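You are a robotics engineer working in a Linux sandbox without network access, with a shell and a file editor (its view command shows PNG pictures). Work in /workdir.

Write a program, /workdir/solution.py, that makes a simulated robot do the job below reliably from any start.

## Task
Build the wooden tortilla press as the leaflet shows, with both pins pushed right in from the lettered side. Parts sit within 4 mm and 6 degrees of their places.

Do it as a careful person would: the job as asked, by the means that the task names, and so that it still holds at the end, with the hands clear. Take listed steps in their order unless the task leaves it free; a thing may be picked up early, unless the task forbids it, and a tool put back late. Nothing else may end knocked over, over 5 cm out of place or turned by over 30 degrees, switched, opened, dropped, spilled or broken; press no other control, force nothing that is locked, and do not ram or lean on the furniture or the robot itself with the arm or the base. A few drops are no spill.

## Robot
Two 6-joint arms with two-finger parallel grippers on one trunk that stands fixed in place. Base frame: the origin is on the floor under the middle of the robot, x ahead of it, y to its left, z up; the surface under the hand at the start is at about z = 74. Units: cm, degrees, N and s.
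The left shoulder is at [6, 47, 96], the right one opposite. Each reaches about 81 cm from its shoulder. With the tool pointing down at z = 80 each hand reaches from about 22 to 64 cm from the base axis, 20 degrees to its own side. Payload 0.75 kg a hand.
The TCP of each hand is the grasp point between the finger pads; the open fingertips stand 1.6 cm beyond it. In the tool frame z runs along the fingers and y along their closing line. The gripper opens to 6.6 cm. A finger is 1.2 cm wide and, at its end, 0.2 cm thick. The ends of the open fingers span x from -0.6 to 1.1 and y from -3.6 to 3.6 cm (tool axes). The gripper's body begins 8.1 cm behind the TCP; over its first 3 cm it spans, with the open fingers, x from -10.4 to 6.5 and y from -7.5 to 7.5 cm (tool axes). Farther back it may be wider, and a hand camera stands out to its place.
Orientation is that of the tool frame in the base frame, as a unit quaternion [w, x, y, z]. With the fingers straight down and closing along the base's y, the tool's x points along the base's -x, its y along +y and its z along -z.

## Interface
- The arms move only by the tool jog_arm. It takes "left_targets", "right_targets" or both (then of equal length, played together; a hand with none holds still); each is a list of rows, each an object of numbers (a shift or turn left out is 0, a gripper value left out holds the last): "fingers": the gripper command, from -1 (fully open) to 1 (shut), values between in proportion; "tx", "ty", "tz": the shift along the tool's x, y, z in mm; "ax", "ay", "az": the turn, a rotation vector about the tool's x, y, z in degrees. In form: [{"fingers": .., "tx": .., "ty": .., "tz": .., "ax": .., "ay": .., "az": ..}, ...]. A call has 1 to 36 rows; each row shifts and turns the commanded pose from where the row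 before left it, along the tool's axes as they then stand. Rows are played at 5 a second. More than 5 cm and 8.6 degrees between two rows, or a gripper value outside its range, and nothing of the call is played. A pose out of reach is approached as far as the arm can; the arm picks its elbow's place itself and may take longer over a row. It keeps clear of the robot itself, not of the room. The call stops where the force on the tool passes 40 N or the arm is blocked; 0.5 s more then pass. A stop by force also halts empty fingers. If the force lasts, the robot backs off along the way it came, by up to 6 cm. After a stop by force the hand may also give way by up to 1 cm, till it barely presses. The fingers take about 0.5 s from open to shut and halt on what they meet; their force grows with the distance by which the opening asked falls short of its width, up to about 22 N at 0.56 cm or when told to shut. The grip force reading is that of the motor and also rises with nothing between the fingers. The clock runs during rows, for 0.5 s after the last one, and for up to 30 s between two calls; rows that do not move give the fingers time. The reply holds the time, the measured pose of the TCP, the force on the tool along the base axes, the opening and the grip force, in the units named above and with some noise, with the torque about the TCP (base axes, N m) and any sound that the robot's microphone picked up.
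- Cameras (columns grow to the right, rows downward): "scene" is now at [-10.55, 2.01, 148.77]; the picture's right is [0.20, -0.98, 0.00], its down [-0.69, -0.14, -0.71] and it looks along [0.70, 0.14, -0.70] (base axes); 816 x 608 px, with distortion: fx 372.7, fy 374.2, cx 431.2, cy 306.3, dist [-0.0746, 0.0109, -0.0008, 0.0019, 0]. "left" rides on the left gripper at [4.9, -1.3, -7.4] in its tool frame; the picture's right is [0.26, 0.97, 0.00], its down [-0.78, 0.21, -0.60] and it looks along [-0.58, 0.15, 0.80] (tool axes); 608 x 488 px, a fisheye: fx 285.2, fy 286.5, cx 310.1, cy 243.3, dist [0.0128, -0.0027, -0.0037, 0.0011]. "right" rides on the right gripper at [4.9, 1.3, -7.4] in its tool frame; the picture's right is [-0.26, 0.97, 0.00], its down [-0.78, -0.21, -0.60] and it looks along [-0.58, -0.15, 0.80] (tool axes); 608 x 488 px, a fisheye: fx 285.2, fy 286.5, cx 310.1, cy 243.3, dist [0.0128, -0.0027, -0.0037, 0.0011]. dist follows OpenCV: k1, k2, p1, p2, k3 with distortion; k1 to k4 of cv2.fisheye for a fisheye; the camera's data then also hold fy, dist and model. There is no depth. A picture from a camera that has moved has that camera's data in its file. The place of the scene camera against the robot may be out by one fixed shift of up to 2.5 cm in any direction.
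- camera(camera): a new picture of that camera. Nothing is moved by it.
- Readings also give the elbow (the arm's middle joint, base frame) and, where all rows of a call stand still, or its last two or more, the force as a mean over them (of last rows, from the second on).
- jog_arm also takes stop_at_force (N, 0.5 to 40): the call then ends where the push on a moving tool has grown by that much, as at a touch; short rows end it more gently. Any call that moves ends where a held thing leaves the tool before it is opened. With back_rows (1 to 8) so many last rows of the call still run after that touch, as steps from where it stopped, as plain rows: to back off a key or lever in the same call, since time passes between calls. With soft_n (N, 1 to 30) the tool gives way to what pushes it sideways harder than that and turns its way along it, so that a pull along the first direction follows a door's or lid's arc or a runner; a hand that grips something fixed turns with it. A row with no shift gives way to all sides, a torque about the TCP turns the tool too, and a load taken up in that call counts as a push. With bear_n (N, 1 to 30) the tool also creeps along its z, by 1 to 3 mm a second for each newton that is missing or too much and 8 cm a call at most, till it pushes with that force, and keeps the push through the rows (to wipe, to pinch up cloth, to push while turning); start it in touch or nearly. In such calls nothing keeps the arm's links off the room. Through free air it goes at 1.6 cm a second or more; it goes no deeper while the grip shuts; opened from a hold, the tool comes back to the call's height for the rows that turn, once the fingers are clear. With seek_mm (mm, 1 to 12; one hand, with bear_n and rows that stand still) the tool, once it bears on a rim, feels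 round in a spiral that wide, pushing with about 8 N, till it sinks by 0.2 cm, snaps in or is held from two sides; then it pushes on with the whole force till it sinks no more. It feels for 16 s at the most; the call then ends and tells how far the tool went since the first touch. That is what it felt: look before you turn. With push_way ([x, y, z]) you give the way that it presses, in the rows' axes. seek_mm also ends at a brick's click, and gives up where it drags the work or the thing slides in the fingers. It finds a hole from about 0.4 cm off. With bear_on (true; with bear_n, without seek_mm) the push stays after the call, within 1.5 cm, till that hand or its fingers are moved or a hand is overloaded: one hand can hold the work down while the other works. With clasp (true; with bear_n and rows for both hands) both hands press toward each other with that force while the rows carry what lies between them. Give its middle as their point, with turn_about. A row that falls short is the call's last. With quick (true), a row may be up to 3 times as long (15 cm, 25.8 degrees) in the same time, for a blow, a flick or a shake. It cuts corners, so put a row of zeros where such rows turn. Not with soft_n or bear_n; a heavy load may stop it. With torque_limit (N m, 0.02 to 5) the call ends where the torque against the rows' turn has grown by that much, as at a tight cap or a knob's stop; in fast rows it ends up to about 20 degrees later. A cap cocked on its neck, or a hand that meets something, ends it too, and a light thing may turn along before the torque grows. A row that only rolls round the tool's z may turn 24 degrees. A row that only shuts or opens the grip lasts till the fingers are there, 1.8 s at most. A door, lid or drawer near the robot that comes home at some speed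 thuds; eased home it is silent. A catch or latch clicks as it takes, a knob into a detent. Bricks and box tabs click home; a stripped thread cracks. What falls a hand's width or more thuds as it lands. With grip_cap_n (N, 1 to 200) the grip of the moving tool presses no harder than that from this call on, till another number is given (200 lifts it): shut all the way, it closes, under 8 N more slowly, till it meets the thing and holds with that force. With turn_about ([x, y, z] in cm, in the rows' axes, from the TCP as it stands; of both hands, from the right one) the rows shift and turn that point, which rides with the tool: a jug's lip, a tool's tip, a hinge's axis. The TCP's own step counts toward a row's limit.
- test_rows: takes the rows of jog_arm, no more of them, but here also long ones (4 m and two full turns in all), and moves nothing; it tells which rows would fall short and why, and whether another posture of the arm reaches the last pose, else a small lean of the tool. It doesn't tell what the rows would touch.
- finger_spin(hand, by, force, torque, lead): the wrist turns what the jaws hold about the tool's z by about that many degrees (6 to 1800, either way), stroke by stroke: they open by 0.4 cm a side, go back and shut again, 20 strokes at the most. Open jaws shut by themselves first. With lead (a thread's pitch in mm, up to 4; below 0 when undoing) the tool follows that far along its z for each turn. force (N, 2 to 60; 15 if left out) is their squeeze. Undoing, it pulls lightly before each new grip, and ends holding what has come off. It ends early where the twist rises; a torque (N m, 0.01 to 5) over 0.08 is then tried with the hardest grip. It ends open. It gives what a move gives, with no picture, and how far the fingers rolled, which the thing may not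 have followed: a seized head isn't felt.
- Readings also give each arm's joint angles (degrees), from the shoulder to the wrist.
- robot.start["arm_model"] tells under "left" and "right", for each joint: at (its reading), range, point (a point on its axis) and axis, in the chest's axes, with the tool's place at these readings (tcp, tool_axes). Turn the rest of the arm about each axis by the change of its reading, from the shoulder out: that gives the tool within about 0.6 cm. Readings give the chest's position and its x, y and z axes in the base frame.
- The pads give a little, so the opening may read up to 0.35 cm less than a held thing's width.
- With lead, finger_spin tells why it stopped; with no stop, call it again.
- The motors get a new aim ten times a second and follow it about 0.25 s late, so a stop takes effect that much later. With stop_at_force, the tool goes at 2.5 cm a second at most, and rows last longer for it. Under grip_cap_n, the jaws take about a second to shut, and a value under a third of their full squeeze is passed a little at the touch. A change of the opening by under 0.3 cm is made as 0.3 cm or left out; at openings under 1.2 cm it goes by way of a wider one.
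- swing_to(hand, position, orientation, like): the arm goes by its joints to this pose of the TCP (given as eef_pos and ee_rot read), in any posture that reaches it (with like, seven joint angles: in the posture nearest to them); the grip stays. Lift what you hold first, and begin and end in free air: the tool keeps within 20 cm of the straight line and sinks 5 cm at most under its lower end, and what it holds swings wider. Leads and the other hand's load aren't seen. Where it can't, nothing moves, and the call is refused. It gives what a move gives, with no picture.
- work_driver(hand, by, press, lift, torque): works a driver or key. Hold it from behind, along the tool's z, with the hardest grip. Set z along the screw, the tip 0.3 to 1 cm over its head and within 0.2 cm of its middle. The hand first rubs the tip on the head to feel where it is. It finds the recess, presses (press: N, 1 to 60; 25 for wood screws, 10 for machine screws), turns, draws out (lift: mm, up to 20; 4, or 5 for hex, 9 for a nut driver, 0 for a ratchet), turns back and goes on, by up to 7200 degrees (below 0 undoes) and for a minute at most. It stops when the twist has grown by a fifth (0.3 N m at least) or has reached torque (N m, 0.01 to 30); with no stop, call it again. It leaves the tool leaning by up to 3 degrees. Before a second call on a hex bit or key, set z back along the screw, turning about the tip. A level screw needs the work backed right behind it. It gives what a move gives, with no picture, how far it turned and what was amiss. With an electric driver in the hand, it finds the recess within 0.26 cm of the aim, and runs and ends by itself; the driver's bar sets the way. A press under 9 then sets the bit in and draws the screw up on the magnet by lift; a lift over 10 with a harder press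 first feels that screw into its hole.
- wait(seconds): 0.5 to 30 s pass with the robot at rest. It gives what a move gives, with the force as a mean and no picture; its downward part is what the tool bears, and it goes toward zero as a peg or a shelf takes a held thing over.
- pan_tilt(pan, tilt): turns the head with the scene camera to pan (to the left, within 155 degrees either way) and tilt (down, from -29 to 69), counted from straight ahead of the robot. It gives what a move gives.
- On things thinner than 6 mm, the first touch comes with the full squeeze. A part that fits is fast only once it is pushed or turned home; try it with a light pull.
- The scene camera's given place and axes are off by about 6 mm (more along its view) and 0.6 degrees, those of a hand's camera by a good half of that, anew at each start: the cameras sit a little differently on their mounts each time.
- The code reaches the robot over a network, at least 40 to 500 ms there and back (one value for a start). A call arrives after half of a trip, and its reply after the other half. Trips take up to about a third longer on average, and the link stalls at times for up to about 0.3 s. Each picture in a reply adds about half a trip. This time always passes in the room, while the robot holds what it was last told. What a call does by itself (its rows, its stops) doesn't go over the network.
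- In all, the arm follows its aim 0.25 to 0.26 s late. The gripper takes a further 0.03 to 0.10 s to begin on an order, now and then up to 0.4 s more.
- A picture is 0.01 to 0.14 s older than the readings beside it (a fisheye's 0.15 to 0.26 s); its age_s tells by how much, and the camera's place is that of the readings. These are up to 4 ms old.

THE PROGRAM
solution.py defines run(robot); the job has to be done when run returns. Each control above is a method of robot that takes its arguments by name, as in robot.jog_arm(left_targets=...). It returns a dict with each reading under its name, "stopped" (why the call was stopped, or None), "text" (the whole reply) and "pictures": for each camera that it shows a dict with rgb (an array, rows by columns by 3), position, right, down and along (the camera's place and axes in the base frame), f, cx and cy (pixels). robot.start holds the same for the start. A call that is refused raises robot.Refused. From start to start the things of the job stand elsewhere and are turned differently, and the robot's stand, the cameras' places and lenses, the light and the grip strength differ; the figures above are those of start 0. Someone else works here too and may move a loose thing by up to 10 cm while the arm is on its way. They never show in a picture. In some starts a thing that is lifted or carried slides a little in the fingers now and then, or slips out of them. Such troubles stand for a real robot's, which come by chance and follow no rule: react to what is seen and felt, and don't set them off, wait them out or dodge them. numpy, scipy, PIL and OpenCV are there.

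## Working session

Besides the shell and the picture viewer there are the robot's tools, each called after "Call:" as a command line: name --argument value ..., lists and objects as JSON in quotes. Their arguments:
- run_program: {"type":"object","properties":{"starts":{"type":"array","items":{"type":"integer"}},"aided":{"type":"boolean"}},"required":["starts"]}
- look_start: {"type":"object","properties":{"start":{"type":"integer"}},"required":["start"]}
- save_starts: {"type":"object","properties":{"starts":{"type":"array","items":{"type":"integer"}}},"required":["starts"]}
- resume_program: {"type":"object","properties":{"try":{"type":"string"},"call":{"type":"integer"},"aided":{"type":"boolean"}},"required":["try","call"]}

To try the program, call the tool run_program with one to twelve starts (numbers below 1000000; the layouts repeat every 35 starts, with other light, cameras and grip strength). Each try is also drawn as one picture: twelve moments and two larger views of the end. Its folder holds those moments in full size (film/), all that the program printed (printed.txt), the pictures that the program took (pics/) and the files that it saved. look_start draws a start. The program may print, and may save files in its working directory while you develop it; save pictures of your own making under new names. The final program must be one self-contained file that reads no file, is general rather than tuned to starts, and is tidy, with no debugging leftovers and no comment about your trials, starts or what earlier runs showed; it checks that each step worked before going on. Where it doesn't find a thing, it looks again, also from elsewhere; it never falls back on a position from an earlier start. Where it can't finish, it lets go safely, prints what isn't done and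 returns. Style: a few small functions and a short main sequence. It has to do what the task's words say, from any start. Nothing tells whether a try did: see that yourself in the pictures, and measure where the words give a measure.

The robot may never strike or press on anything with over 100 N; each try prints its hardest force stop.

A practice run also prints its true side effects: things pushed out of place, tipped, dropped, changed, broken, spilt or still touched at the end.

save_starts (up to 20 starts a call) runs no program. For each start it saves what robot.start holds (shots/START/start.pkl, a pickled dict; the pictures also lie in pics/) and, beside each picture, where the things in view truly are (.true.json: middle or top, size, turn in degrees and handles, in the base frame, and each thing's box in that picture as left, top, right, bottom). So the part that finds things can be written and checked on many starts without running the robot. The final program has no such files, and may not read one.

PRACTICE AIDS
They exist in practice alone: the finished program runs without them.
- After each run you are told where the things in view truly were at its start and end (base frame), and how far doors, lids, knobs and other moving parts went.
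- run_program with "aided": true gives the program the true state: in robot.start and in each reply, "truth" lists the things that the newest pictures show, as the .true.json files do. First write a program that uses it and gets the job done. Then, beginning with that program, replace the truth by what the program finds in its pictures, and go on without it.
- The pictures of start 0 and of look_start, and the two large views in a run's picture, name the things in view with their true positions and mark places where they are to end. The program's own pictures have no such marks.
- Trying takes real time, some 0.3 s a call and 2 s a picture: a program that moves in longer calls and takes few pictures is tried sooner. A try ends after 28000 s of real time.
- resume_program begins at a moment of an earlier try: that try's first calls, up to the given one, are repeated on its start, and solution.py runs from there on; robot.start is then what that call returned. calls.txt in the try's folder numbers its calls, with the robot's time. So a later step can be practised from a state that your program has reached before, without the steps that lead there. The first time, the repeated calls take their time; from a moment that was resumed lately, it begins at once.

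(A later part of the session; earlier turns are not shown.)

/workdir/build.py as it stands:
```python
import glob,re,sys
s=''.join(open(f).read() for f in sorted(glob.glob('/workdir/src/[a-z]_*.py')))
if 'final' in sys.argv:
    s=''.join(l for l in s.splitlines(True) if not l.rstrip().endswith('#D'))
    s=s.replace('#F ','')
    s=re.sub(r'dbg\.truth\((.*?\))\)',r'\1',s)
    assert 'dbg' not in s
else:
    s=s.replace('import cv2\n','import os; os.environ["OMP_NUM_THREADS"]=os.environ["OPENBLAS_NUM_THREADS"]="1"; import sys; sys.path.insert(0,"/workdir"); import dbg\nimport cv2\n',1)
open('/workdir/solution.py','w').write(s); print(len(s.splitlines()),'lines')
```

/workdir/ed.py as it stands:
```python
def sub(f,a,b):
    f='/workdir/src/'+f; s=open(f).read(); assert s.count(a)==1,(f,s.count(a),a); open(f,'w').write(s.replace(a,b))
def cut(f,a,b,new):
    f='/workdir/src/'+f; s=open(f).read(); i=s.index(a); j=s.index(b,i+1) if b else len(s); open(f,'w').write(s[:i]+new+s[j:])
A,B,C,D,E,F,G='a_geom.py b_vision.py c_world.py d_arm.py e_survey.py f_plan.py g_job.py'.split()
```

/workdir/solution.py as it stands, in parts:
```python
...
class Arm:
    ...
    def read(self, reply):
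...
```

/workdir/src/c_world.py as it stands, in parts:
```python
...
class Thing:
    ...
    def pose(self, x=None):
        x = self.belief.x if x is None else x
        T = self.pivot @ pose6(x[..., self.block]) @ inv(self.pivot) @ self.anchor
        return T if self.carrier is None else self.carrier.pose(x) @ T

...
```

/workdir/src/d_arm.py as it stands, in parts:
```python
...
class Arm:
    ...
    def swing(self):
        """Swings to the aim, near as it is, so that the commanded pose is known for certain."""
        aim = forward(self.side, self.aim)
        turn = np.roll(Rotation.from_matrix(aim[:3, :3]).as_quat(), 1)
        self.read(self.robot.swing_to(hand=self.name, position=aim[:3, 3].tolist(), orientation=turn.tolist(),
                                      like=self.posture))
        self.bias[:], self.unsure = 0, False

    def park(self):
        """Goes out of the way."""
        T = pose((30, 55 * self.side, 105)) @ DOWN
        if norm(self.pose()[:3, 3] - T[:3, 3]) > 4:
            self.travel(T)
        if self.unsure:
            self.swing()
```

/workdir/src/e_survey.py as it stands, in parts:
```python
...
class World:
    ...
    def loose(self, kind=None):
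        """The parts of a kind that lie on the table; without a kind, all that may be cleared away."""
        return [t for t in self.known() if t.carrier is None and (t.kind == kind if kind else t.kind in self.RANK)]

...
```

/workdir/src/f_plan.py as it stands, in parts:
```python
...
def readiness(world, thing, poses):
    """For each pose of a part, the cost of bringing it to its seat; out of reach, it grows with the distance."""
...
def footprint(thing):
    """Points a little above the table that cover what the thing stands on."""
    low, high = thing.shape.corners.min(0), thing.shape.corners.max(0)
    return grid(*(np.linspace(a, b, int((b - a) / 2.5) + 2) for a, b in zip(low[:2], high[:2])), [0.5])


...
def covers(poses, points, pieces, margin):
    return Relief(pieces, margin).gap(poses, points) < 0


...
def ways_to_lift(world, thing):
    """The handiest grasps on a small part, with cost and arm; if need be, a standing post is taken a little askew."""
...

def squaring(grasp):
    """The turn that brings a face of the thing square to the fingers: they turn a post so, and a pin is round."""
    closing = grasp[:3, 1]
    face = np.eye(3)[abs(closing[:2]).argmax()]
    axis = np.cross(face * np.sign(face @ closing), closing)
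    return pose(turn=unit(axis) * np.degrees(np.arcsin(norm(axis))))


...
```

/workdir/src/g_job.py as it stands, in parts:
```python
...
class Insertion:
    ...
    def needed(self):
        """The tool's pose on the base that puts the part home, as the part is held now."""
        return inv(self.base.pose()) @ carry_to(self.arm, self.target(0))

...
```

```bash
cd /workdir && sed -n 301,560p src/g_job.py; cat dbg.py
```

```text
            arm.load.drop(arm.load.pose())
            arm.bear(None)
        if arm.shut:
            release(arm)
        arm.park()


# ---------------------------------------------------------------- putting a part in

class Insertion:
    """A held part on its way into its seat. Distances count from home along the way out."""
    NOSES = {"plate": [HOLES["plate"], (8, 0, 0)], "lever": [HOLES["lever"]], "pin": [(9.3, 0, 0)]}
    NUDGES = np.array([(0, 0, 0), (0.2, 0, 0), (-0.2, 0, 0), (0, 0, 0.2), (0, 0, -0.2), (0.35, 0, 0), (-0.35, 0, 0)])
    RISES = np.outer([0, -1.5, 1.5, -3, -1.5, 3, 0], (0, 0, 1))
    STAYS_FROM = {"short post": 1.9, "tall post": 1.9, "plate": 0.8, "lever": 0.8, "pin": 6.7}

    def __init__(self, arm, seat, tool, grasp):
        self.arm, self.seat, self.base = arm, seat, arm.world.base
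        self.planned, self.home, self.goal = tool, tool, tool @ inv(grasp) @ squaring(grasp)
        self.noses, self.nudge = np.array(self.NOSES.get(seat.kind, [(0, 0, 0.8)])), np.zeros(3)
        self.lift, self.watched = 0.05 * ("post" in seat.kind), False

    def target(self, distance):
        """Where the part should be at this distance, in line with the holes that it meets as they stand."""
        offset = sum(seat.offset(HOLES[seat.kind]) for seat in self.seat.meets[:2]) * np.array([0.5, 0.5, 0])
        return self.base.pose() @ pose(distance * self.seat.out + offset + (0, 0, self.lift)) @ self.goal

    def miss(self):
        """How far the part still is from home, and how far its nose is beside its way."""
        off = (put(self.arm.load.pose(), self.noses) - put(self.target(0), self.noses)) @ self.base.pose()[:3, :3]
        return (off @ self.seat.out).max(), norm(np.cross(off[0], self.seat.out))

    def needed(self):
        """The tool's pose on the base that puts the part home, as the part is held now."""
        return inv(self.base.pose()) @ carry_to(self.arm, self.target(0))

    def shift(self, distance, aside=0.0):
        return pose(distance * self.seat.out + self.nudge + (0, aside, 0))

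    def call_watcher(self):
        """Brings the other hand's camera to where it sees the part meet the posts."""
        arm, gate = self.arm, self.seat.gates[0]
        busy = [carry_to(arm, self.target(distance)) for distance in (0, gate / 2, gate + 3)]
        posts = [seat.part for seat in self.seat.meets if "post" in seat.kind]
        tops = [put(post.pose(), grid([-1.7, 1.7], [-1.2, 1.2], [post.shape.top - 1])) for post in posts]
        noses = put(self.target(gate), self.noses[0] + grid(*[[-2.1, 2.1]] * 3))
        azimuth = heading(self.base.pose()) + (-50 if arm.side > 0 else 210)
        self.watched = go_and_see(arm.other(), np.vstack([*tops, noses]), azimuth, [*busy, raised(busy[0], 4.5)])

    def views(self):
        return [arm.look() for arm in (self.arm, self.arm.other())[:1 + self.watched]]

    def look(self):
        """Measures the press and the part. The hand sees a pin end-on, so the watcher judges that one."""
        views, pin = self.views(), self.seat.kind == "pin"
        see_press(views)
        if not any(see_held(view, self.arm) for view in (views[::-1] if pin else views[:1])):
            raise Trouble(f"the {self.seat.kind} is not in the hand as it should be")
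        if self.watched and not pin:
            views[1].measure(self.arm.load, enough=0.62)
        dbg.state(self)  #D

    def line_up(self, distance, free):
        """Brings the part in line with its way; from then on the hand keeps to that line."""
        for attempt in range(5):
            ahead, beside = self.miss()
            if norm(six(inv(self.planned) @ self.needed())[3:]) > 15:
                raise Trouble(f"the {self.seat.kind} has turned in the fingers")
            if beside < 0.07 + 0.02 * attempt and distance - 0.2 < ahead < distance + 0.6:
                break
            nose = put(inv(self.arm.pose()) @ self.arm.load.pose(), self.noses)[0]
            T = carry_to(self.arm, self.target(np.clip(ahead, distance, distance + 0.2)))
            self.arm.reach(T, 0.09, nose, 4, free)
            self.look()
        self.home = self.needed()

    def move(self, *shifts):
        """Takes the hand through these shifts from home, and tells how far out the part then is."""
        self.arm.slide(*(self.base.pose() @ shift @ self.home for shift in shifts), speed=0.5, free=False)
        for seat in self.seat.meets:
            seat.part.jog()
        self.look()
        return self.miss()[0]

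    def push(self, distance):
        """Moves the part on to this distance in short steps; where it catches, backs off and gives False."""
        ahead = self.miss()[0]
        steps = np.linspace(ahead, distance, int(abs(ahead - distance) / 1.7) + 2)
        if all(self.move(self.shift(a), self.shift(b)) < b + 0.45 for a, b in zip(steps, steps[1:])):
            return True
        dbg.log("  CAUGHT", self.seat.name, distance)  #D
        self.move(self.shift(self.miss()[0] + 0.7))
        self.home = pose((self.needed() - self.home)[:3, 3] * abs(self.seat.out)) @ self.home
        return False

    def edge_in(self, gate, side):
        """Leads one edge of the canted part into a narrow gap, presses it to that side and straightens it."""
        edge = pose(put(self.goal, self.noses)[0] - 1.5 * self.seat.out + (0, 1.8 * side, 0))
        cant = edge @ pose(turn=13 * np.cross(self.seat.out, (0, side, 0))) @ inv(edge)
        steps = [self.shift(gate + d, side * aside) @ cant for d, aside in ((0.4, -0.3), (-0.45, -0.3), (-0.45, 0.2))]
        dbg.log("  edge in", side)  #D
        self.move(*steps, self.shift(gate - 0.55, 0.2 * side))

    def pass_gate(self, gate):
        """Moves the part into an opening, in another way each time that it catches."""
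        first, narrow = gate == self.seat.gates[0], self.seat.kind != "pin" and gate < 5
        for attempt, self.nudge in enumerate(self.lift * self.RISES if narrow else self.NUDGES):
            if first or self.seat.kind == "plate":
                self.line_up(gate + 0.4, first)
            if narrow and attempt % 3:
                self.edge_in(gate, (-1) ** attempt)
            if self.push(gate - 1):
                return
        raise Trouble(f"{self.seat.name} does not go in")

    def push_home(self):
        """Goes the rest of the way; a post ends at the outer wall of its slot, which leaves most room between."""
        for self.nudge in self.lift * self.RISES[[0, 3, 2]]:
            if self.push(0.8):
                break
        else:
            raise Trouble(f"{self.seat.name} sticks")
        for beyond in 0.1, 0.25, 0.4, 0.6:
            if self.move(self.shift(-beyond)) < 0.12:
                break
        if self.lift:
            self.move(self.shift(-beyond, 0.05 * self.seat.at[1, 3]))

    def leave(self):
        """Lets go of the part in its seat, and sees how it sits."""
        seat, part, self.lift = self.seat, self.arm.load, 0
        ahead = 0 if seat.kind in DRAGS else max(self.miss()[0], 0)
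        seat.part, seat.pushes_left = part, 8 if seat.kind == "pin" else 4
        let_go(self.arm, self.target(ahead), np.multiply(PLAY[part.kind], 1 + min(ahead, 3)), self.base)
        for other in seat.meets:
            other.part.jog()
        see_press(self.views())
        dbg.seated(self.arm.world, seat, self.goal)  #D

    def run(self):
        """Goes through all openings, or backs out. A pin is left half way, since it jams easily while it is held."""
        arm, seat = self.arm, self.seat
        arm.travel(carry_to(arm, self.target(seat.gates[0] + 1.6)))
        if seat.meets:
            self.call_watcher()
        self.look()
        try:
            for gate in seat.gates:
                self.pass_gate(gate)
            if seat.kind != "pin":
                self.push_home()
        except Trouble as trouble:
            ahead, held = self.miss()[0], arm.holds()
            if ahead > (self.STAYS_FROM[seat.kind] if held else seat.gates[-1] - 0.3):
                if held:
                    arm.slide(self.base.pose() @ self.shift(seat.gates[0] + 1.5) @ self.home, speed=0.7, free=False)
                raise
            print(trouble)
            dbg.log("TROUBLE", trouble)  #D
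        self.leave()


def assemble(world, seat):
    """Makes one move toward filling a seat: brings its part within reach, clears the way, or puts the part in."""
    base = world.base.pose()
    for part in [] if world.seated() else world.loose("short post") + world.loose("tall post") + world.loose("pin"):
        if hemmed_in(world, part) and hop(world, part, world.work_room(7), 9):
            return
    room = [put(base, seat.run_in())]
    thing = min(world.loose(seat.kind), key=lambda t: (
        not ways_to_lift(world, t), readiness(world, t, t.pose()[None])[0] - 2 * covers(t.pose(), footprint(t), room, 1.25)))
    cost, arm, grasp, tool = choose(world, thing, seat)
    if relocate(world, thing) if thing.slides() else cost > 1.5 and hop(world, thing, room, cost - 0.7):
        return
    if not np.isfinite(cost):
        return rake(world, thing)
    room.append(np.vstack([put(base @ shift @ tool, hand_points(5)) for shift in (np.eye(4), seat.outside)]))
    if not make_room(world, room, world.base, thing):
        dbg.log("choose", seat.name, cost, arm.name, thing.pose()[:3, 3], six(grasp @ DOWN), six(tool @ DOWN))  #D
        pick(arm, thing, grasp)
        Insertion(arm, seat, tool, grasp).run()


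def poke(world, seat):
    """Pushes a part that isn't yet in its place, and sees how far it went. A pin's drooping head is lifted along."""
    if seat.pushes_left == 0:
        raise Trouble(f"{seat.name} does not go home")
    seat.pushes_left -= 1
    plan, before, after = plan_poke(world, seat), seat.offset(POKES[seat.kind]), after_poke(seat)
    dbg.log("poke", seat.name, seat.offset(seat.part.shape.middle), plan and (plan[0].name, six(plan[1] @ DOWN)[3:]))  #D
    if not plan:
        return
    world.inspected = False
    shove(seat.part, *plan, rise=0.085 * norm(before) * (seat.kind == "pin"))
    for other in seat.meets:
        other.part.jog()
    seat.expect(0.35 * before + 0.65 * after, 0.35 * abs(before - after))
    if seat.part not in see_press([plan[0].look()]):
        seat.expect(before, 0.55 * abs(before - after))
        inspect(world)
    dbg.seated(world, seat, seat.at)  #D


def place_base(world):
    """Makes one move toward the best site for the empty base; False once it is there with its lettered side known."""
    if world.lettered < 0:
        world.base.anchor, world.lettered = world.base.anchor @ about("z", 180), -world.lettered
    if relocate(world, world.base):
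        return True
    if world.lettered < 0.45:
        world.site = None
        raise Trouble("can't tell the lettered side")
    return False


def next_step(world):
    """Does what comes next; False if nothing is left to do."""
    survey(world)
    fallen = [thing for thing in world.loose() if thing.fallen()]
    doubted = [seat for seat in world.seats if seat.part and seat.part.misses > 40]
    seat = next((seat for seat in world.seats if seat.part is None or seat.wants_push()), None)
    if world.site is None:
        get_bearings(world)
    elif doubted:
        seek_stray(world, doubted[0])
    elif fallen:
        hop(world, fallen[0])
    elif seat and (world.seated() or not place_base(world)):
        world.site = world.base.pose()
        (poke if seat.part else assemble)(world, seat)
    elif not seat and not world.inspected:
        inspect(world)
    else:
        return seat is not None
    return True


def run(robot):
    dbg.start(robot)  #D
    world = dbg.restore(robot) or World(robot)  #D
    #F world = World(robot)
    troubles = []
    for steps_left in range(80, -1, -1):
        try:
            withdraw(world)
            dbg.checkpoint(world)  #D
            hopeless = steps_left < 3 or len(troubles) > 15 or any(troubles.count(t) > 4 for t in troubles)
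            if hopeless or not next_step(world):
                break
        except (Trouble, robot.Refused) as trouble:
            print(trouble)
            dbg.log("TROUBLE", trouble)  #D
            troubles.append(str(trouble))
    left = [seat.name for seat in world.seats if seat.part is None or seat.fault() > 1]
    print("Not done: " + ", ".join(left) if left else "The press is built.")
    dbg.finish(world)  #D
import numpy as np,cv2,pickle,os,sys,time
np.set_printoptions(precision=2,suppress=True,linewidth=200)
S=None; N=[0]; T0=time.time(); TRUTH=[]; NOW=[0.]; SAVE=True; REC=[]
def log(*a):
    with open('log.txt','a') as f: print('%6.1f'%NOW[0],*[('%.2f'%x if isinstance(x,(float,np.floating)) else x) for x in a],file=f)
def start(robot):
    global S
    S=type('S',(),sys._getframe(1).f_globals); os.makedirs('d',exist_ok=True)
def truth(r):
    global TRUTH,PREV
    PREV=TRUTH; TRUTH=r.get('truth') or []; return r
PREV=[]
def true_rel(world,things):
    # true middles in the true base's frame, less the believed ones' seats
    al=TRUTH+PREV; b=[t for t in al if 'base' in t['name']]
    if not b: return ''
    B=S.on_table(b[0]['centre'][0],b[0]['centre'][1],b[0]['yaw'])
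    if B[:3,0]@world.base.pose()[:3,0]<0: B=B@S.about('z',180)
    out=[]
    for th in things:
        m=S.put(th.pose(),[th.shape.middle])[0]; c=[t for t in al if th.kind.split()[0] in t['name'] and 'rest' not in t['name']]
        if not c: continue
        t=min(c,key=lambda t:np.linalg.norm(m-t['centre']))
        if np.linalg.norm(m-t['centre'])>2.5: continue
        p=S.put(np.linalg.inv(B),[t['centre']])[0]; q=S.put(np.linalg.inv(world.base.pose()),[m])[0]
        out.append('%s %.2f %.2f %.2f (e %.2f %.2f %.2f) y%.0f t%s'%(th.kind[:2],*p,*(q-p),(t['yaw']-S.heading(B)+45)%90-45,t['tilt']))
    return ' | '.join(out)
def true_pose(t):
    n=t['name']; x,y,z=t['centre']; T=S.on_table(x,y,t['yaw'])
    for k in('base','short','tall','plate','lever','leaflet','pin rest'):
        if k in n:
            T[2,3]=z-t['size'][2]/2
            if k=='plate': T=T@S.pose((1.7,0,0))
            if k=='leaflet': T=T@S.about('z',90)@S.pose((-9.65,0,0))
            return k+' post'*(k in('short','tall')),T
    if n=='wooden pin': T=T@S.about('z',90)@S.pose((-3.65,0,0)); T[2,3]=z; return 'pin',T
    return None,None
def seed(world,r,lying):
    for t in r['truth']:
        k,T=true_pose(t); free=[x for x in world.things if x.kind==k and x.anchor is None]
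        if free: free[0].settle(T,lying(0.5,2))
def flush():
    if REC:
        v=REC.pop(); im=v.im
        if im.shape[1]==2*608: im=np.ascontiguousarray(im[::-1,::-1])
        for i,t in enumerate(v.notes): cv2.putText(im,t,(5,25+25*i),0,0.8,(0,255,255),2)
        cv2.imwrite('d/%03d.jpg'%v.n,im,[1,88])
def view(v):
    flush(); v.n=N[0]; N[0]+=1; v.notes=['%d t=%.0f'%(v.n,NOW[0])]; REC.append(v)
    v.im=cv2.resize((255*(v.picture.data['rgb'][...,::-1]/255.)**0.7).astype(np.uint8),None,fx=2,fy=2,interpolation=cv2.INTER_CUBIC)
def dots(v,shape,T,others,col):
    for p in (v.picture.outline(shape,T,others)[0]+.5)*2-.5: cv2.circle(v.im,(int(p[0]*8),int(p[1]*8)),9,col,-1,cv2.LINE_AA,3)
def fitted(v,thing,T,error,cov,score,enough):
    o=v.others(thing); dots(v,thing.shape,T@S.pose6(error),o,(0,255,0) if score>=enough else (0,0,255))
    if score<enough: dots(v,thing.shape,T,o,(255,128,0))
    v.notes.append('%s %.2f'%(thing.kind,score))
    log('      pic',v.n,thing.kind,score,'n',len(v.picture.outline(thing.shape,T,o)[0]),'e',error,'sd',np.sqrt(np.diag(cov)))
    if SAVE: pickle.dump(dict(data=v.picture.data,table=v.picture.table_colour,kind=thing.kind,T=T,error=error,score=score,prior=sys._getframe(1).f_locals.get('prior'),
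        others=[(next((k for k,s in S.SHAPES.items() if s is sh),None) or sh.corners[0][1]*-2,U) for sh,U in o]),open('d/%03d_%d.pkl'%(v.n,len(v.notes)-1),'wb')) if score<0.8 else None
    flush(); REC.append(v)
def moved(arm,r):
    NOW[0]=r['time']
    if r['stopped']: log('STOPPED',r['stopped'],r[arm.name+'_contact_force'])
    s=[l for l in r['text'].split('\n') if any(w in l for w in('sound','thud','click','heard','microphone'))]
    if s: log('SOUND',s)
    arm.force=np.array(r[arm.name+'_contact_force'])
def finish(world):
    flush()
    for a in world.arms: log(a.name,'offsets',world.belief.x[a.offsets],np.sqrt(np.diag(world.belief.P))[a.offsets],'bias',a.bias.ravel())
    log('real s',time.time()-T0)
def followed(arm,last,free):
    e=arm.q-last
    if abs(e).max()>1.2 or np.linalg.norm(arm.force)>28: log('    lag',arm.name,e,'F',arm.force,'q',np.round(arm.q))
def state(ins):
    B=ins.base.pose(); a,b=ins.miss(); e=S.six(np.linalg.inv(ins.target(0))@ins.arm.load.pose())
    off=(S.put(ins.arm.load.pose(),ins.noses)-S.put(ins.target(0),ins.noses))[0]@B[:3,:3]
    g=[s.offset(S.HOLES[s.kind])[:2] for s in ins.seat.meets[:3]]
    if TRUTH: log('    true',true_rel(ins.arm.world,[ins.arm.load]+[s.part for s in ins.seat.meets[:3]]))
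    log('    at',off,np.round(e[3:],1),'base',np.r_[B[:2,3],S.heading(B)],*g,'F',np.round(ins.arm.force))
def inspected(world):
    log('INSPECT',*['%s %.2f'%(s.name.replace(' ','').replace('post',''),s.fault()) for s in world.seats if s.part])
    if TRUTH: log('    true',true_rel(world,world.seated()))
def seated(world,seat,goal):
    B=np.linalg.inv(world.base.pose()); T=B@seat.part.pose()
    log('SEATED',seat.name,T[:3,3]-goal[:3,3],np.round(S.six(np.linalg.inv(goal)@T)[3:],1),'base',np.r_[world.base.pose()[:2,3],S.heading(world.base.pose())])
    if TRUTH: log('    true',true_rel(world,[seat.part]+[s.part for s in seat.meets[:3]]))
def tapped(arm,end,thing):
    log('    at tap',(arm.pose()-end)[:3,3]@(thing.carrier or thing).pose()[:3,:3],'F',np.round(arm.force))
SEATED0=[]
def checkpoint(world):
    SEATED0.append(len(world.seated()))
    if os.path.exists('/workdir/tmp/stopafter') and SEATED0[-1]>SEATED0[0]: sys._getframe(1).f_globals['next_step']=lambda w:False
    r=world.robot; world.robot=None
    for a in world.arms: a.robot=None
    def plain(o):
        return {k:v for k,v in o.__dict__.items() if k not in('belief','world','shape','carrier','load','part','tools','cost','robot','meets')}
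    obj=world.things+world.arms
    st=dict(x=world.belief.x,P=world.belief.P,things=[plain(t) for t in world.things],arms=[plain(a) for a in world.arms],
        carriers=[None if t.carrier is None else obj.index(t.carrier) for t in world.things],parts=[None if s.part is None else obj.index(s.part) for s in world.seats],
        world={k:v for k,v in world.__dict__.items() if isinstance(v,(np.ndarray,float,int))})
    world.robot=r
    for a in world.arms: a.robot=r
    q=np.round(np.r_[world.arms[0].q,world.arms[1].q],2)
    os.makedirs('/workdir/tmp/ck',exist_ok=True); pickle.dump(st,open('/workdir/tmp/ck/%s_%.1f.pkl'%(os.getcwd().split('start')[-1],NOW[0]),'wb')); log('CHECKPOINT')
def restore(robot):
    import glob
    t=robot.start['time']
    if t<1: return None
    fs=glob.glob('/workdir/tmp/ck/%s_*.pkl'%os.getcwd().split('start')[-1]); f=min(fs,key=lambda f:abs(float(f[:-4].split('_')[-1])-t)); st=pickle.load(open(f,'rb'))
    NOW[0]=t; log('restored',f)
    st0=robot.start; r=robot.wait(seconds=0.5); r['pictures']={c:robot.camera(camera=c)['pictures'][c] for c in('left','right')}
    class Shim:
        start=r
    w=S.World(Shim); w.robot=robot; obj=w.things+w.arms
    for s in w.seats: s.pushes_left=8
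    for o,d in zip(obj,st['things']+st['arms']): o.__dict__.update(d)
    if os.path.exists('/workdir/tmp/markdrop'):
        for t in w.things: t.dropped|=t.lost
    for a in w.arms: a.robot=robot; a.read(r)
    for t,c in zip(w.things,st['carriers']): t.carrier=None if c is None else obj[c]
    for s,p in zip(w.seats,st['parts']): s.part=None if p is None else obj[p]
    w.belief.x,w.belief.P=st['x'],st['P']; w.__dict__.update(st['world'])
    if os.path.exists('/workdir/tmp/reset'):
        w.base.settle(S.flat(w.base.pose()),S.lying(0.3,1))
        for s in w.seats:
            if s.part: s.part.settle(w.base.pose()@s.at,S.PLAY[s.kind],w.base)
    return w
def nearest_truth(kind,T):
    best=None
    for t in TRUTH:
        k,U=true_pose(t)
        if k==kind:
            m=S.SHAPES[k].middle; d=(S.put(T,[m])-S.put(U,[m]))[0]; a=S.heading(T)-S.heading(U); per=180 if k in('base','pin rest') or 'post' in k else 360
            r=np.r_[d,(a+per/2)%per-per/2]
            if best is None or np.linalg.norm(d)<np.linalg.norm(best[:3]): best=r
    return best
def found(view,thing,best):
    best=[b[:2] for b in best]
    if not best: return log('  find',thing.kind,'nothing')
    best=sorted(best,key=lambda b:-b[0]); m=thing.shape.middle; p=lambda T:S.put(T,[m])[0]
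    far=[b[0] for b in best if np.linalg.norm(p(b[1])-p(best[0][1]))>3]
    log('  find',thing.kind,best[0][0],'next',far[0] if far else 0.,'at',np.round(p(best[0][1]),1),'up %.1f'%best[0][1][2,2],'yaw %.0f'%S.heading(best[0][1]),'err',nearest_truth(thing.kind,best[0][1]))
DROPS=None; PENDING=[False]
def drop(arm,rows):
    # practice experiment: opens the fingers part way through a carry; tmp/drop holds "kind fraction" lines or "random"
    global DROPS
    if DROPS is None:
        DROPS={}; txt=open('/workdir/tmp/drop').read().strip() if os.path.exists('/workdir/tmp/drop') else ''
        if txt.startswith('random'):
            r=np.random.default_rng(int(os.getcwd().split('start')[-1])); ks=txt.split(',')[1:]
            DROPS={k:r.uniform(.55,.98) for k in ks}
        elif txt: DROPS={l.rsplit(' ',1)[0]:float(l.split()[-1]) for l in txt.split('\n')}
    fr=sys._getframe(3)
    if arm.load and arm.load.kind in DROPS and fr.f_code.co_name=='travel' and fr.f_back.f_code.co_name=='run':
        f=DROPS.pop(arm.load.kind); n=min(int(len(rows)*f),len(rows)-1); PENDING[0]=True; log('TESTDROP',arm.load.kind,f,n,len(rows))
        return rows[:n]+[dict(rows[n],fingers=-0.9)]+rows[n+1:n+3]
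    return rows
def dropped(arm):
    if PENDING[0]:
        PENDING[0]=False; arm.aim,arm.unsure=arm.q-arm.lag(arm.q),True; raise S.Trouble('test drop')
def dump(view,thing):
    w=view.world
    pickle.dump(dict(data=view.picture.data,table=view.picture.table_colour,eye=view.eye(),kind=thing.kind,T=thing.pose(),wtable=w.table,truth=TRUTH,
        screens=[(next((k for k,s in S.SHAPES.items() if s is sh),None) or sh.corners[0][1]*-2,U) for sh,U in view.screens],
        known=[(t.kind,t.pose()) for t in w.known()]),open('d/find_%03d_%s.pkl'%(view.n,thing.kind[:2]),'wb'))
```

```bash
cd /workdir && rm -f tmp/stopafter; for r in runs/023_* runs/024_*; do echo -n "$(basename $r):$(grep -c ' lag ' $r/log.txt) "; done; echo; grep -h ' lag ' runs/023_*/log.txt | head -30; df -h /workdir | tail -1; cat off.sh; cat t22.py | head -80
```

```text
023_start63:0 023_start67:3 023_start70:8 023_start71:3 023_start72:3 023_start73:2 023_start74:9 023_start75:3 023_start76:3 023_start77:9 023_start78:8 023_start79:5 024_start100:4 024_start103:7 024_start104:5 024_start105:16 024_start109:7 024_start114:5 024_start82:5 024_start84:4 024_start85:5 024_start90:5 024_start97:8 024_start98:10 
  90.1     lag right [ 0.03  0.74 -1.23  0.21  0.88 -0.05] F [ -4.9 -12.1   0. ] q [ 64.  57.  40.   4.  71. -24.]
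 217.4     lag right [-1.09  0.12  0.49 -0.3  -0.25  1.65] F [-6.2 -9.6  2.1] q [ 40.  59.  63.  16.  50. 111.]
 219.8     lag right [-0.79  0.2   0.37 -0.29  0.29  1.34] F [-6.7 -6.4  0.6] q [ 42.  59.  62.  16.  51. 108.]
 155.8     lag left [ 0.73  0.6  -0.63  0.06  0.33 -1.78] F [10.7 -2.6 -9.5] q [ -26.   49.   80.   -1.   51. -130.]
 159.9     lag left [ 0.58  0.14  0.16  0.1   0.13 -1.88] F [-6.1  4.7 -2.1] q [ -31.   45.   88.   -1.   48. -121.]
 163.4     lag left [ 0.51  0.38 -0.03  0.07  0.29 -2.08] F [-5.6  4.9 -2.3] q [ -33.   49.   79.   -1.   52. -107.]
 165.5     lag left [ 0.43  0.1   0.37  0.11  0.15 -1.92] F [-2.1  2.1 -6.6] q [ -33.   49.   79.   -1.   53. -105.]
 232.8     lag left [-1.22  0.01  0.13 -0.11 -0.21 -0.55] F [ 8.3 -7.6 -7.1] q [-30.  48.  72.  -2.  60.  79.]
 369.8     lag left [ 0.02  0.59 -1.22  0.48  0.49 -0.36] F [-5.7  1.1  1.8] q [-12.  38.  86. -25.  60. 109.]
1027.0     lag right [ 0.26  0.55 -1.37  0.79  0.7  -0.67] F [-1.1  2.6  2.9] q [75. 64. 39. -8. 63. 95.]
1107.7     lag left [ 0.16 -0.72  1.61 -0.26 -0.88  0.17] F [-10.4   5.9  -1. ] q [-30.  55.  43.  -4.  93. -14.]
 193.8     lag right [-0.84  0.17  0.2  -0.19  0.    2.04] F [-5.8 -8.7  0.3] q [ 44.  56.  65.   4.  58. 137.]
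 195.8     lag right [-1.59  0.3   0.12 -0.19  0.19  1.63] F [ -7.  -11.1  -0.9] q [ 45.  59.  60.   4.  61. 134.]
 198.1     lag right [-0.42  0.46 -0.1  -0.22  0.34  1.26] F [-3.7 -5.6 -0.4] q [ 48.  59.  59.   4.  61. 132.]
 162.5     lag left [ 0.3   0.3   0.04  0.34 -0.23 -1.91] F [ 8.7 -8.6 -6.5] q [-46.  50.  80.  -8.  37.  15.]
 169.1     lag left [ 0.72  0.35  0.24 -0.1   0.16 -1.31] F [  4.9  -4.2 -10.2] q [-38.  47.  86. -21.  40.  58.]
 171.7     lag left [ 0.59  0.16  0.63  0.06 -0.25 -1.8 ] F [-5.5  6.2 -3.1] q [-39.  48.  85. -22.  42.  62.]
 179.9     lag right [-0.72  0.21  0.19 -0.2  -0.22  1.69] F [-6.9 -8.1 -1.5] q [ 40.  54.  70.   3.  57. 129.]
 648.9     lag right [ 0.28  1.07 -1.28 -0.12  0.91  0.54] F [-7.1 -1.3  2.7] q [ 6. 70. 36.  3. 46. -1.]
 108.9     lag left [ 0.06  0.53  0.14 -0.26 -0.25 -2.61] F [ 4.3 -6.5 -7.9] q [-53.  41.  97.  -3.  42. -83.]
 119.0     lag left [ 0.37  0.58 -0.03 -0.13 -0.04 -1.87] F [  3.9  -3.6 -11. ] q [-42.  35. 108.  -3.  37. -12.]
 129.1     lag left [ 0.48  0.38 -0.07  0.23  0.02 -2.6 ] F [-6.2  5.  -1.1] q [-30.  42.  94.  -2.  44.  58.]
 132.6     lag left [ 0.59  0.55 -0.27  0.2   0.11 -2.49] F [-5.6  5.5 -2.1] q [-31.  46.  85.  -1.  49.  72.]
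 134.9     lag left [ 0.51  0.53  0.22  0.03 -0.12 -2.35] F [ 9.8 -5.  -8.5] q [-32.  46.  85.  -1.  49.  75.]
 238.3     lag left [-0.07  0.23 -1.21 -0.09  1.1   0.2 ] F [ 1.7 -1.4  2.5] q [-28.  66.  41.  15.  61. -56.]
 971.7     lag left [-1.29 -0.3   0.97 -0.17 -0.25 -0.49] F [-7.7  9.9  2. ] q [-67.  34.  91.  10.  47. -56.]
 974.0     lag left [-1.59 -0.15  0.64 -0.79 -0.09 -0.28] F [-7.3  9.8  2. ] q [-66.  35.  89.   9.  48. -54.]
 976.4     lag left [-1.68  0.09  0.35 -0.85  0.14  0.04] F [-8.5  8.9  1.2] q [-66.  36.  88.   9.  49. -53.]
 101.8     lag left [ 0.45  0.39 -0.13 -0.18 -0.15 -1.52] F [ 8.7 -8.6 -8.8] q [ -45.   51.   76.    3.   57. -138.]
 103.7     lag left [ 0.79  0.4  -0.03  0.02  0.16 -2.46] F [ 6.  -3.8 -8.9] q [ -45.   51.   76.    3.   57. -137.]
/dev/vda        252G   15G   67G  18% /
#!/bin/bash
# off.sh OUT N... : offline planner on a frozen copy, in the background
o=$1; shift; cd /workdir; mkdir -p off; cp solution.py dbg.py lib0.py t16.py t22.py off/; cd off
sed -i "s#os.chdir('tmp'); open('log.txt','w')#os.chdir('off'); open('log.txt','w')#" t22.py
nohup nice -n 19 python3 t22.py "$@" > ../tmp/$o.txt 2>&1 &
# offline planner test: vision always succeeds, things follow the plan
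import solution as S, dbg, lib0, numpy as np, os, time, sys, t16
from multiprocessing import Pool
dbg.S=S; OUT=[]; CS=[]
class F(t16.Fake):
    def camera(s,camera): return dict(truth=s.tr,pictures=s.start['pictures'])
    def pan_tilt(s,**k): pass
RNG=[None]
def noisy(T,a,b):
    if RNG[0] is None: return T
    r=RNG[0].normal(size=3); return S.pose((a*r[0],a*r[1],0))@S.pose(T[:3,3])@S.about('z',b*r[2])@S.pose(-T[:3,3])@T
def drag(arm,thing,grasp,route): route=[noisy(route[-1],.4,2)]; thing.settle(route[-1],np.zeros(6)); OUT.append('D:%s/%s(%.0f,%.0f,%.0f)'%(thing.kind[:2],arm.name[0],*route[-1][:2,3],S.heading(route[-1])))
def pick(arm,thing,grasp): arm.load=thing; arm.g=np.linalg.inv(S.squaring(grasp))@grasp
def set_down(arm,spot): OUT.append('H:%s/%s'%(arm.load.kind[0],arm.name[0])); arm.load.settle(noisy(spot,.2,2),np.zeros(6)); arm.load=None
def shove(thing,arm,a,b,rise=0):
    T=thing.pose(); p=(np.linalg.inv(T)@a@S.pose((.4,0,1.58)))[:3,3]; d=T[:3,:3].T@(b-a)[:3,3]; dy=np.sign(d[1])*max(abs(d[1])-1,0); c=7.5**2
    k=dy/(c+p[0]**2); thing.settle(S.pose(-0.4*(b-a)[:3,3])@T@S.pose((0,k*c,0),(0,0,np.degrees(k*p[0]))),np.zeros(6)); OUT.append('R:'+thing.kind); return np.zeros(3)
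def run(ins):
    arm,seat=ins.arm,ins.seat; th=arm.load; w=arm.world; c=S.choose(w,th,seat)[0]; q=arm.q
    T=ins.target(seat.gates[0]+1.6); arm.q=arm.joints(T@arm.g); th.settle(T,np.zeros(6),arm); note=''
    if seat.meets:
        ins.call_watcher(); note+='' if ins.watched else ' NOWATCH'
    arm.q=q; th.settle(w.base.pose()@ins.goal,np.zeros(6),w.base); seat.part=th; arm.load=None
    for off in ([seat.out*0.5,seat.out*5.7][:1+(seat.kind=="pin")] if seat.kind not in S.DRAGS else [(0,.3,0),(0,-.3,0)]):
        th.settle(w.base.pose()@S.pose(off)@ins.goal,np.zeros(6),w.base)
        if not S.plan_poke(w,seat): note+=" NOPOKE"
    th.settle(w.base.pose()@ins.goal,np.zeros(6),w.base)
    w.base.settle(noisy(w.base.pose(),.15,.7),np.zeros(6))
    CS.append('%.1f%s%s'%(c,arm.name[0],note))
def gb(w): w.site=w.base.pose(); w.lettered=1
S.drag,S.pick,S.set_down,S.shove,S.Insertion.run,S.get_bearings=drag,pick,set_down,shove,run,gb
S.survey=S.withdraw=lambda w:0; S.inspect=lambda w:setattr(w,"inspected",True); S.see=lambda *a:0
S.go_and_see=lambda arm,*a:S.vantage(arm,*a) is not None
import pickle
LAY=pickle.load(open('/workdir/tmp/layouts.pkl','rb'))
def layout(n):
    if n<35: return LAY[n]
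    rng=np.random.default_rng(n); known=[l for l in LAY.values() if l['table'][1,0]==110]
    org=lambda l:np.array([l['table'][0,0],l['table'][:,1].mean(),0])
    o=np.array([rng.uniform(21,33),rng.uniform(-4,22),0]); K=["base","leaflet","pin rest","plate","lever",*["tall post","short post","pin"]*2]
    while True:
        poses=[None]*11; pieces=[]
        for i in (1,2,0,3,4,5,6,8,9):
            for _ in range(200):
                l=known[rng.integers(len(known))]; T=l['poses'][i]; c=T[:3,3]*(1,1,0)
                M=S.pose(c-org(l)+o+np.r_[rng.normal(size=2)*(2 if i!=1 else 1),0])@S.about('z',rng.normal()*(3 if i==1 else 8 if i==2 else 25))@S.pose(-c)
                th=S.Thing(S.Belief(),K[i]); th.settle(M@T,np.zeros(6)); p=S.put(M@T,S.footprint(th))
                m=S.put(M@T,[th.shape.middle])[0]
                if (i==1 or min(np.hypot(m[0]-6,m[1]-47*q) for q in(1,-1))<(68 if i==2 else 71.5)) and p[:,0].min()>o[0]+1.5 and abs(p[:,1]-o[1]).max()<58 and not S.covers(M@T,S.footprint(th),pieces,2.5): break
            else: break
            poses[i]=M@T; pieces+=th.pieces()
            if i==2: poses[7],poses[10]=M@l['poses'][7],M@l['poses'][10]; pieces+=[S.put(poses[k],q) for k in (7,10) for q in S.SHAPES['pin'].pieces]
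        else: return dict(poses=poses,table=np.array([[o[0],o[1]-61],[110,o[1]+61]]).round().astype(int))
def make(n):
    os.chdir('/workdir'); f=F(0); os.chdir('tmp'); open('log.txt','w'); dbg.SAVE=False; w=S.World(f); l=layout(n%1000); RNG[0]=np.random.default_rng(n) if n>=1000 else None; w.table=l['table']
    sh=noisy(np.eye(4),.5,0)
    for t,T in zip(w.things,l['poses']): t.settle(sh@(noisy(T,.4,3) if t.kind in w.RANK else T),np.zeros(6))
    for a in w.arms: a.q=a.joints(S.pose((30,55*a.side,105))@S.DOWN)
    return w
def one(n):
    t=time.time(); w=make(n); OUT.clear(); CS.clear()
    if any(t.lost for t in w.things): return '%d missing %s'%(n,[t.kind for t in w.things if t.lost])
    try:
        for i in range(40):
            if not S.next_step(w): break
    except S.Trouble as e: OUT.append('TROUBLE '+str(e))
    return ' '.join(map(str,[n,'rest(%.0f,%.0f)'%tuple(w.things[2].pose()[:2,3]),'%.0fs'%(time.time()-t),*OUT,'|',*CS]))
if __name__=='__main__':
    with Pool(2) as p:
        for o in p.imap(one,list(map(int,sys.argv[1:]))): print(o,flush=True)
```

```bash
cd /workdir && python3 build.py && time python3 t53.py 0 2>&1 | tail -5
```

```text
1897 lines
The press is built.
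sim 834.6 calls 371 pics 191 real 50.718876123428345
real	0m51.274s
user	0m49.370s
sys	0m1.821s
```

```bash
cd /workdir && python3 build.py final && awk 'length>120{print FILENAME": "FNR": "length": "$0}' solution.py; python3 -m pyflakes solution.py 2>&1 | head; python3 - <<'E'
import re,ast
s=open('/workdir/solution.py').read()
t=ast.parse(s)
for n in ast.walk(t):
    if isinstance(n,(ast.FunctionDef,ast.ClassDef)) and len(re.findall(r'\b'+n.name+r'\b',s))<2: print('unused',n.name)
    if isinstance(n,ast.FunctionDef) and n.end_lineno-n.lineno>24: print('long',n.name,n.end_lineno-n.lineno)
E
python3 build.py
```

```text
1859 lines
solution.py: 1260: 121:     """Tool poses that put the ends of the shut fingers at these points, leaning along the ways and rolled about them."""
solution.py: 1782: 125:         not ways_to_lift(world, t), readiness(world, t, t.pose()[None])[0] - 2 * covers(t.pose(), footprint(t), room, 1.25)))
python3.13: No module named pyflakes
1897 lines
```

```bash
cd /workdir && grep -h 'offsets' runs/02[346]_*/log.txt | sed 's/.*bias//' | python3 -c "
import sys,numpy as np
r=[abs(np.array(l.strip()[1:-1].split(),float)).max() for l in sys.stdin]; print(np.round(sorted(r),2))"; grep -h offsets runs/030_*/log.txt
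```

```text
[0.   0.   0.   0.   0.   0.15 0.15 0.17 0.18 0.19 0.2  0.2  0.2  0.21
 0.24 0.24 0.24 0.24 0.27 0.27 0.29 0.3  0.32 0.34 0.35 0.35 0.37 0.38
 0.38 0.39 0.4  0.4  0.4  0.41 0.42 0.42 0.42 0.43 0.43 0.44 0.45 0.45
 0.46 0.47 0.51 0.51 0.51 0.52 0.53 0.53 0.53 0.54 0.55 0.56 0.58 0.62
 0.64 0.64 0.66 0.66 0.67 0.7  0.72 0.73 0.76 0.83 0.83 0.89 1.02 1.12]
1299.6 left offsets [ 0.22  0.12 -0.36 -0.36 -0.2  -1.33] [0.08 0.11 0.15 0.05 0.09 0.31] bias [-0.09  0.09  0.47  0.15 -0.73 -0.54 -0.53  0.6   0.06  0.31 -0.55 -1.03]
1299.6 right offsets [ 0.95  0.5  -0.74 -2.88 -0.14 -1.61] [0.07 0.12 0.22 0.07 0.13 0.33] bias [ 0.12 -0.15 -0.06  0.22 -0.02  0.02  0.08  0.15  0.02 -0.25 -0.12 -0.15]
```

```bash
cd /workdir && python3 - <<'E'
from ed import *
sub(D,"        if self.unsure:\n            self.swing()","        if self.unsure or abs(self.bias).max() > 0.8:\n            self.swing()")
sub(F,'"""Tool poses that put the ends of the shut fingers at these points, leaning along the ways and rolled about them."""','"""Tool poses that put the shut fingers\' ends at these points, leaning along the ways and rolled about them."""')
sub(G,'''    thing = min(world.loose(seat.kind), key=lambda t: (
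        not ways_to_lift(world, t), readiness(world, t, t.pose()[None])[0] - 2 * covers(t.pose(), footprint(t), room, 1.25)))
''','''    thing = min(world.loose(seat.kind), key=lambda part: awkwardness(world, part, room))
''')
sub(F,'''def squaring(grasp):''','''def awkwardness(world, part, room):
    """A key for choosing among like parts: one that can be lifted, is easy to put in, or stands in the room needed."""
    T = part.pose()
    cost = readiness(world, part, T[None])[0] - 2 * covers(T, footprint(part), room, 1.25)
    return not ways_to_lift(world, part), cost


def squaring(grasp):''')
E
python3 build.py && (time python3 t22.py 3 10 1011 1017 2>&1 | cut -c1-400); cp -r src src_032
```

```text
1903 lines
3 rest(55,-38) 60s H:s/l H:t/r H:t/r D:ba/r(40,3,-84) R:lever D:le/r(58,-14,-110) | 0.0l 0.0l 0.0r 0.0r 0.5l 0.7r 0.3r 0.5r
10 rest(52,-33) 47s H:t/r D:ba/r(40,3,-89) D:pl/l(49,35,-102) R:lever D:le/r(35,-34,90) | 0.0l 0.0l 0.0r 0.0r 0.5l 0.8r 0.1r 0.5r
1011 rest(41,-22) 54s H:t/r D:ba/l(40,3,-93) D:pl/l(54,40,58) R:lever D:le/r(54,-33,83) | 0.0l 0.0l 0.0r 0.0r 0.6l 0.8r 0.2r 0.5r
1017 rest(47,-39) 44s H:s/l D:ba/l(41,3,-90) R:lever D:le/r(59,-35,118) | 0.0l 0.0l 0.0r 0.0r 1.5l 0.8r 0.2r 0.5r
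real	1m45.035s
user	3m12.899s
sys	0m5.228s
```

```bash
cd /workdir && ./off.sh all5 $(seq 2000 2034); sleep 575; cut -c1-330 tmp/all5.txt
```

```text
2000 rest(55,-4) 54s H:t/r D:ba/l(41,11,-95) H:p/l H:p/l D:le/r(57,-28,143) | 0.0l 0.0l 0.2r 0.0r 0.0l 0.5l 1.5r 0.9l
2001 rest(46,-33) 72s H:t/r H:s/l H:t/r D:ba/r(41,2,-75) D:pl/l(50,35,-101) R:lever D:le/r(59,-33,115) | 0.0l 0.0l 0.0r 0.0r 0.5l 1.1r 0.2r 0.5r
2002 rest(39,-37) 30s H:s/l D:ba/l(41,2,-84) | 0.0l 0.1l 0.0r 0.0r 1.4l 0.8r 0.3r 0.5r
2003 rest(55,-38) 45s H:s/l H:t/r D:ba/r(41,1,-84) R:lever D:le/r(38,-34,-99) | 0.0l 0.0l 0.0r 0.0r 0.8l 0.6r 0.2r 0.5r
2004 rest(35,-11) 34s D:ba/l(39,12,-95) H:t/l H:p/l R:lever | 0.1l 0.5l 0.1r 0.0l 0.0l 0.1l 1.4r 1.0r
2005 rest(51,-20) 36s D:ba/l(40,4,-87) H:s/l R:lever D:le/r(60,-34,-131) | 0.0l 0.0l 0.0r 0.0r 0.9l 0.3r 0.2r 0.5r
2006 rest(60,-31) 55s D:ba/r(45,-7,-9) H:s/l D:ba/l(41,3,-79) H:s/l D:pl/l(50,38,78) D:le/r(44,-35,118) | 0.0l 0.0l 0.0r 0.0r 0.5l 0.4r 0.3r 0.5r
2007 rest(49,-31) 64s D:ba/r(44,-6,-31) H:s/l D:ba/l(41,2,-92) D:pl/l(49,35,-83) D:le/r(61,-34,-110) | 0.0l 0.0l 0.0r 0.0r 0.8l 0.8r 0.6r 0.5r
2008 rest(49,-20) 49s D:ba/l(53,-1,-177) H:s/l D:ba/r(40,4,-89) D:le/r(60,-30,-115) | 0.0l 0.0l 0.0r 0.0r 0.3l 0.9r 0.2r 0.5r
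2009 rest(36,-13) 17s R:lever | 0.0l 0.0l 0.4r 0.0r 1.1l 0.9l 2.2r 0.5r
2010 rest(51,-34) 52s H:t/r D:ba/r(41,3,-80) H:s/l D:pl/l(51,36,-100) D:le/r(36,-34,-81) | 0.0l 0.0l 0.0r 0.0r 0.5l 0.7r 0.2r 0.5r
2011 rest(41,-23) 55s H:t/r D:ba/l(41,4,-91) D:pl/l(53,40,51) R:lever D:le/r(55,-34,87) | 0.0l 0.0l 0.0r 0.0r 0.6l 0.9r 0.3r 0.5r
2012 rest(44,-17) 30s D:pl/l(54,41,-54) R:lever D:le/r(58,-36,135) | 0.0l 0.7l 0.0r 0.0r 0.1l 2.6r 0.6r 0.5r
2013 rest(45,-38) 47s D:pl/l(55,40,36) D:ba/l(40,4,-99) D:le/r(60,-30,149) | 0.0l 0.0l 0.0r 0.0r 0.5l 1.0r 0.2r 0.5r
2014 rest(48,-8) 35s D:ba/l(39,16,-96) H:p/r D:le/l(56,33,-69) | 0.0l 0.6l 0.0l 0.1r 0.0l 0.7l 0.0l 0.5r
2015 rest(51,-18) 66s H:t/r H:t/r H:t/r D:le/r(33,-30,84) D:ba/l(41,5,-87) | 0.0l 0.0l 0.1r 0.0r 0.5l 1.0r 0.5r 0.5r
2016 rest(47,-23) 27s D:ba/l(41,4,-84) H:t/l R:lever D:le/r(47,-37,-1) | 0.0l 0.0l 0.0r 0.0r 0.6l 0.8r 0.3r 0.5r
2017 rest(47,-38) 30s H:s/l D:ba/l(41,4,-93) D:pl/l(55,40,41) R:lever D:le/r(60,-32,133) | 0.0l 0.0l 0.0r 0.0r 0.6l 0.9r 0.2r 0.5r
2018 rest(52,-20) 31s H:t/r D:ba/l(42,6,-88) D:pl/l(49,41,-151) D:le/r(61,-37,-127) | 0.0l 0.0l 0.1r 0.6r 0.3l 1.0r 0.6r 0.5r
2019 rest(50,-24) 59s H:t/r H:t/r H:t/r D:ba/r(41,2,-85) R:lever R:lever D:le/r(53,-38,3) | 0.0l 0.0l 0.0r 0.0r 0.7l 0.6r 0.2r 0.5r
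2020 rest(48,-17) 40s H:s/l D:ba/l(41,8,-78) H:t/r H:t/r | 0.0l 0.0l 0.3r 0.1r 0.1l 1.0r 2.0r 0.5r
2021 rest(42,-25) 44s D:ba/l(41,3,-87) D:pl/l(46,36,-169) R:lever D:le/r(55,-34,90) | 0.0l 1.6l 0.0r 0.8r 0.6l 0.8r 0.3r 0.5r
2022 rest(52,-27) 54s H:t/r D:ba/l(41,4,-92) D:pl/l(46,38,-151) D:le/r(37,-34,-46) | 0.0l 0.0l 0.0r 0.2r 0.5l 0.9r 0.2r 0.5r
2023 rest(40,-24) 65s H:t/r H:s/l H:t/l D:ba/r(41,3,-89) D:pl/l(51,37,-53) | 0.0l 0.0l 0.0r 3.0l 0.6l 0.8r 0.4r 0.5r
2024 rest(51,-25) 38s D:ba/l(41,5,-79) H:s/l H:t/r R:lever R:lever D:le/r(46,-44,-35) | 0.0l 0.1l 0.1r 0.0r 0.3l 0.7r 0.4r 0.5r
```

```bash
cd /workdir && sleep 240; tail -n +26 tmp/all5.txt | cut -c1-330; pgrep -f t22.py
```

```text
2025 rest(48,-31) 34s D:ba/r(41,0,-83) H:t/r D:pl/l(53,36,46) R:lever | 0.0l 0.0l 0.0r 0.0r 1.0l 0.6r 1.0r 0.5r
2026 rest(45,-34) 90s H:t/r H:t/r H:t/r D:pl/l(50,30,-98) D:ba/r(40,1,-91) D:le/r(59,-41,-95) | 0.0l 0.0l 0.0r 0.0r 0.7l 0.8r 0.1r 0.5r
2027 rest(53,-13) 49s H:t/r D:ba/l(41,8,-84) D:ba/l(40,6,-83) | 0.0l 0.3l 0.1r 0.0r 0.1l 1.3r 0.5r 0.6r
2028 rest(37,-5) 70s H:s/l D:ba/l(42,21,-97) H:t/r D:le/r(51,-5,-57) D:le/l(47,-8,-86) D:le/r(55,-3,169) D:le/l(61,24,93) | 0.0l 0.0l 1.7r 0.3l 0.0l 0.1l 0.5l 0.1l
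2029 rest(46,-33) 51s H:t/r H:s/l D:ba/r(41,1,-82) D:pl/l(45,36,180) | 0.0l 0.0l 0.0r 0.0r 0.7l 0.7r 0.8r 0.5r
2030 rest(49,-17) 32s D:ba/l(40,9,-93) H:p/r | 0.0l 0.0l 0.0r 0.0r 0.0l 1.8l 1.8r 0.5r
2031 rest(45,-20) 66s H:s/l D:ba/l(41,6,-74) H:s/l D:pl/l(54,36,-55) R:lever D:le/r(44,-36,-29) | 0.0l 0.0l 0.5r 0.0r 0.2l 0.7r 0.8r 0.5r
2032 rest(36,-26) 70s H:t/r H:s/l D:ba/r(41,3,-86) D:pl/l(45,37,172) H:s/l D:le/r(57,-46,-144) | 0.0l 0.0l 0.0r 0.0r 0.6l 0.8r 0.1r 0.5r
2033 rest(44,-17) 39s H:t/r D:ba/l(41,8,-95) H:p/r | 0.0l 0.0l 0.1r 0.0r 0.7l 1.9l 0.8r 0.5r
12814
12816
12817
```

```bash
cd /workdir && sleep 30; tail -n 1 tmp/all5.txt | cut -c1-330; pgrep -f t22.py; ls tmp | grep -E 'stop|drop|reset'; python3 build.py
```

```text
2033 rest(44,-17) 39s H:t/r D:ba/l(41,8,-95) H:p/r | 0.0l 0.0l 0.1r 0.0r 0.7l 1.9l 0.8r 0.5r
12814
12816
12817
1903 lines
```

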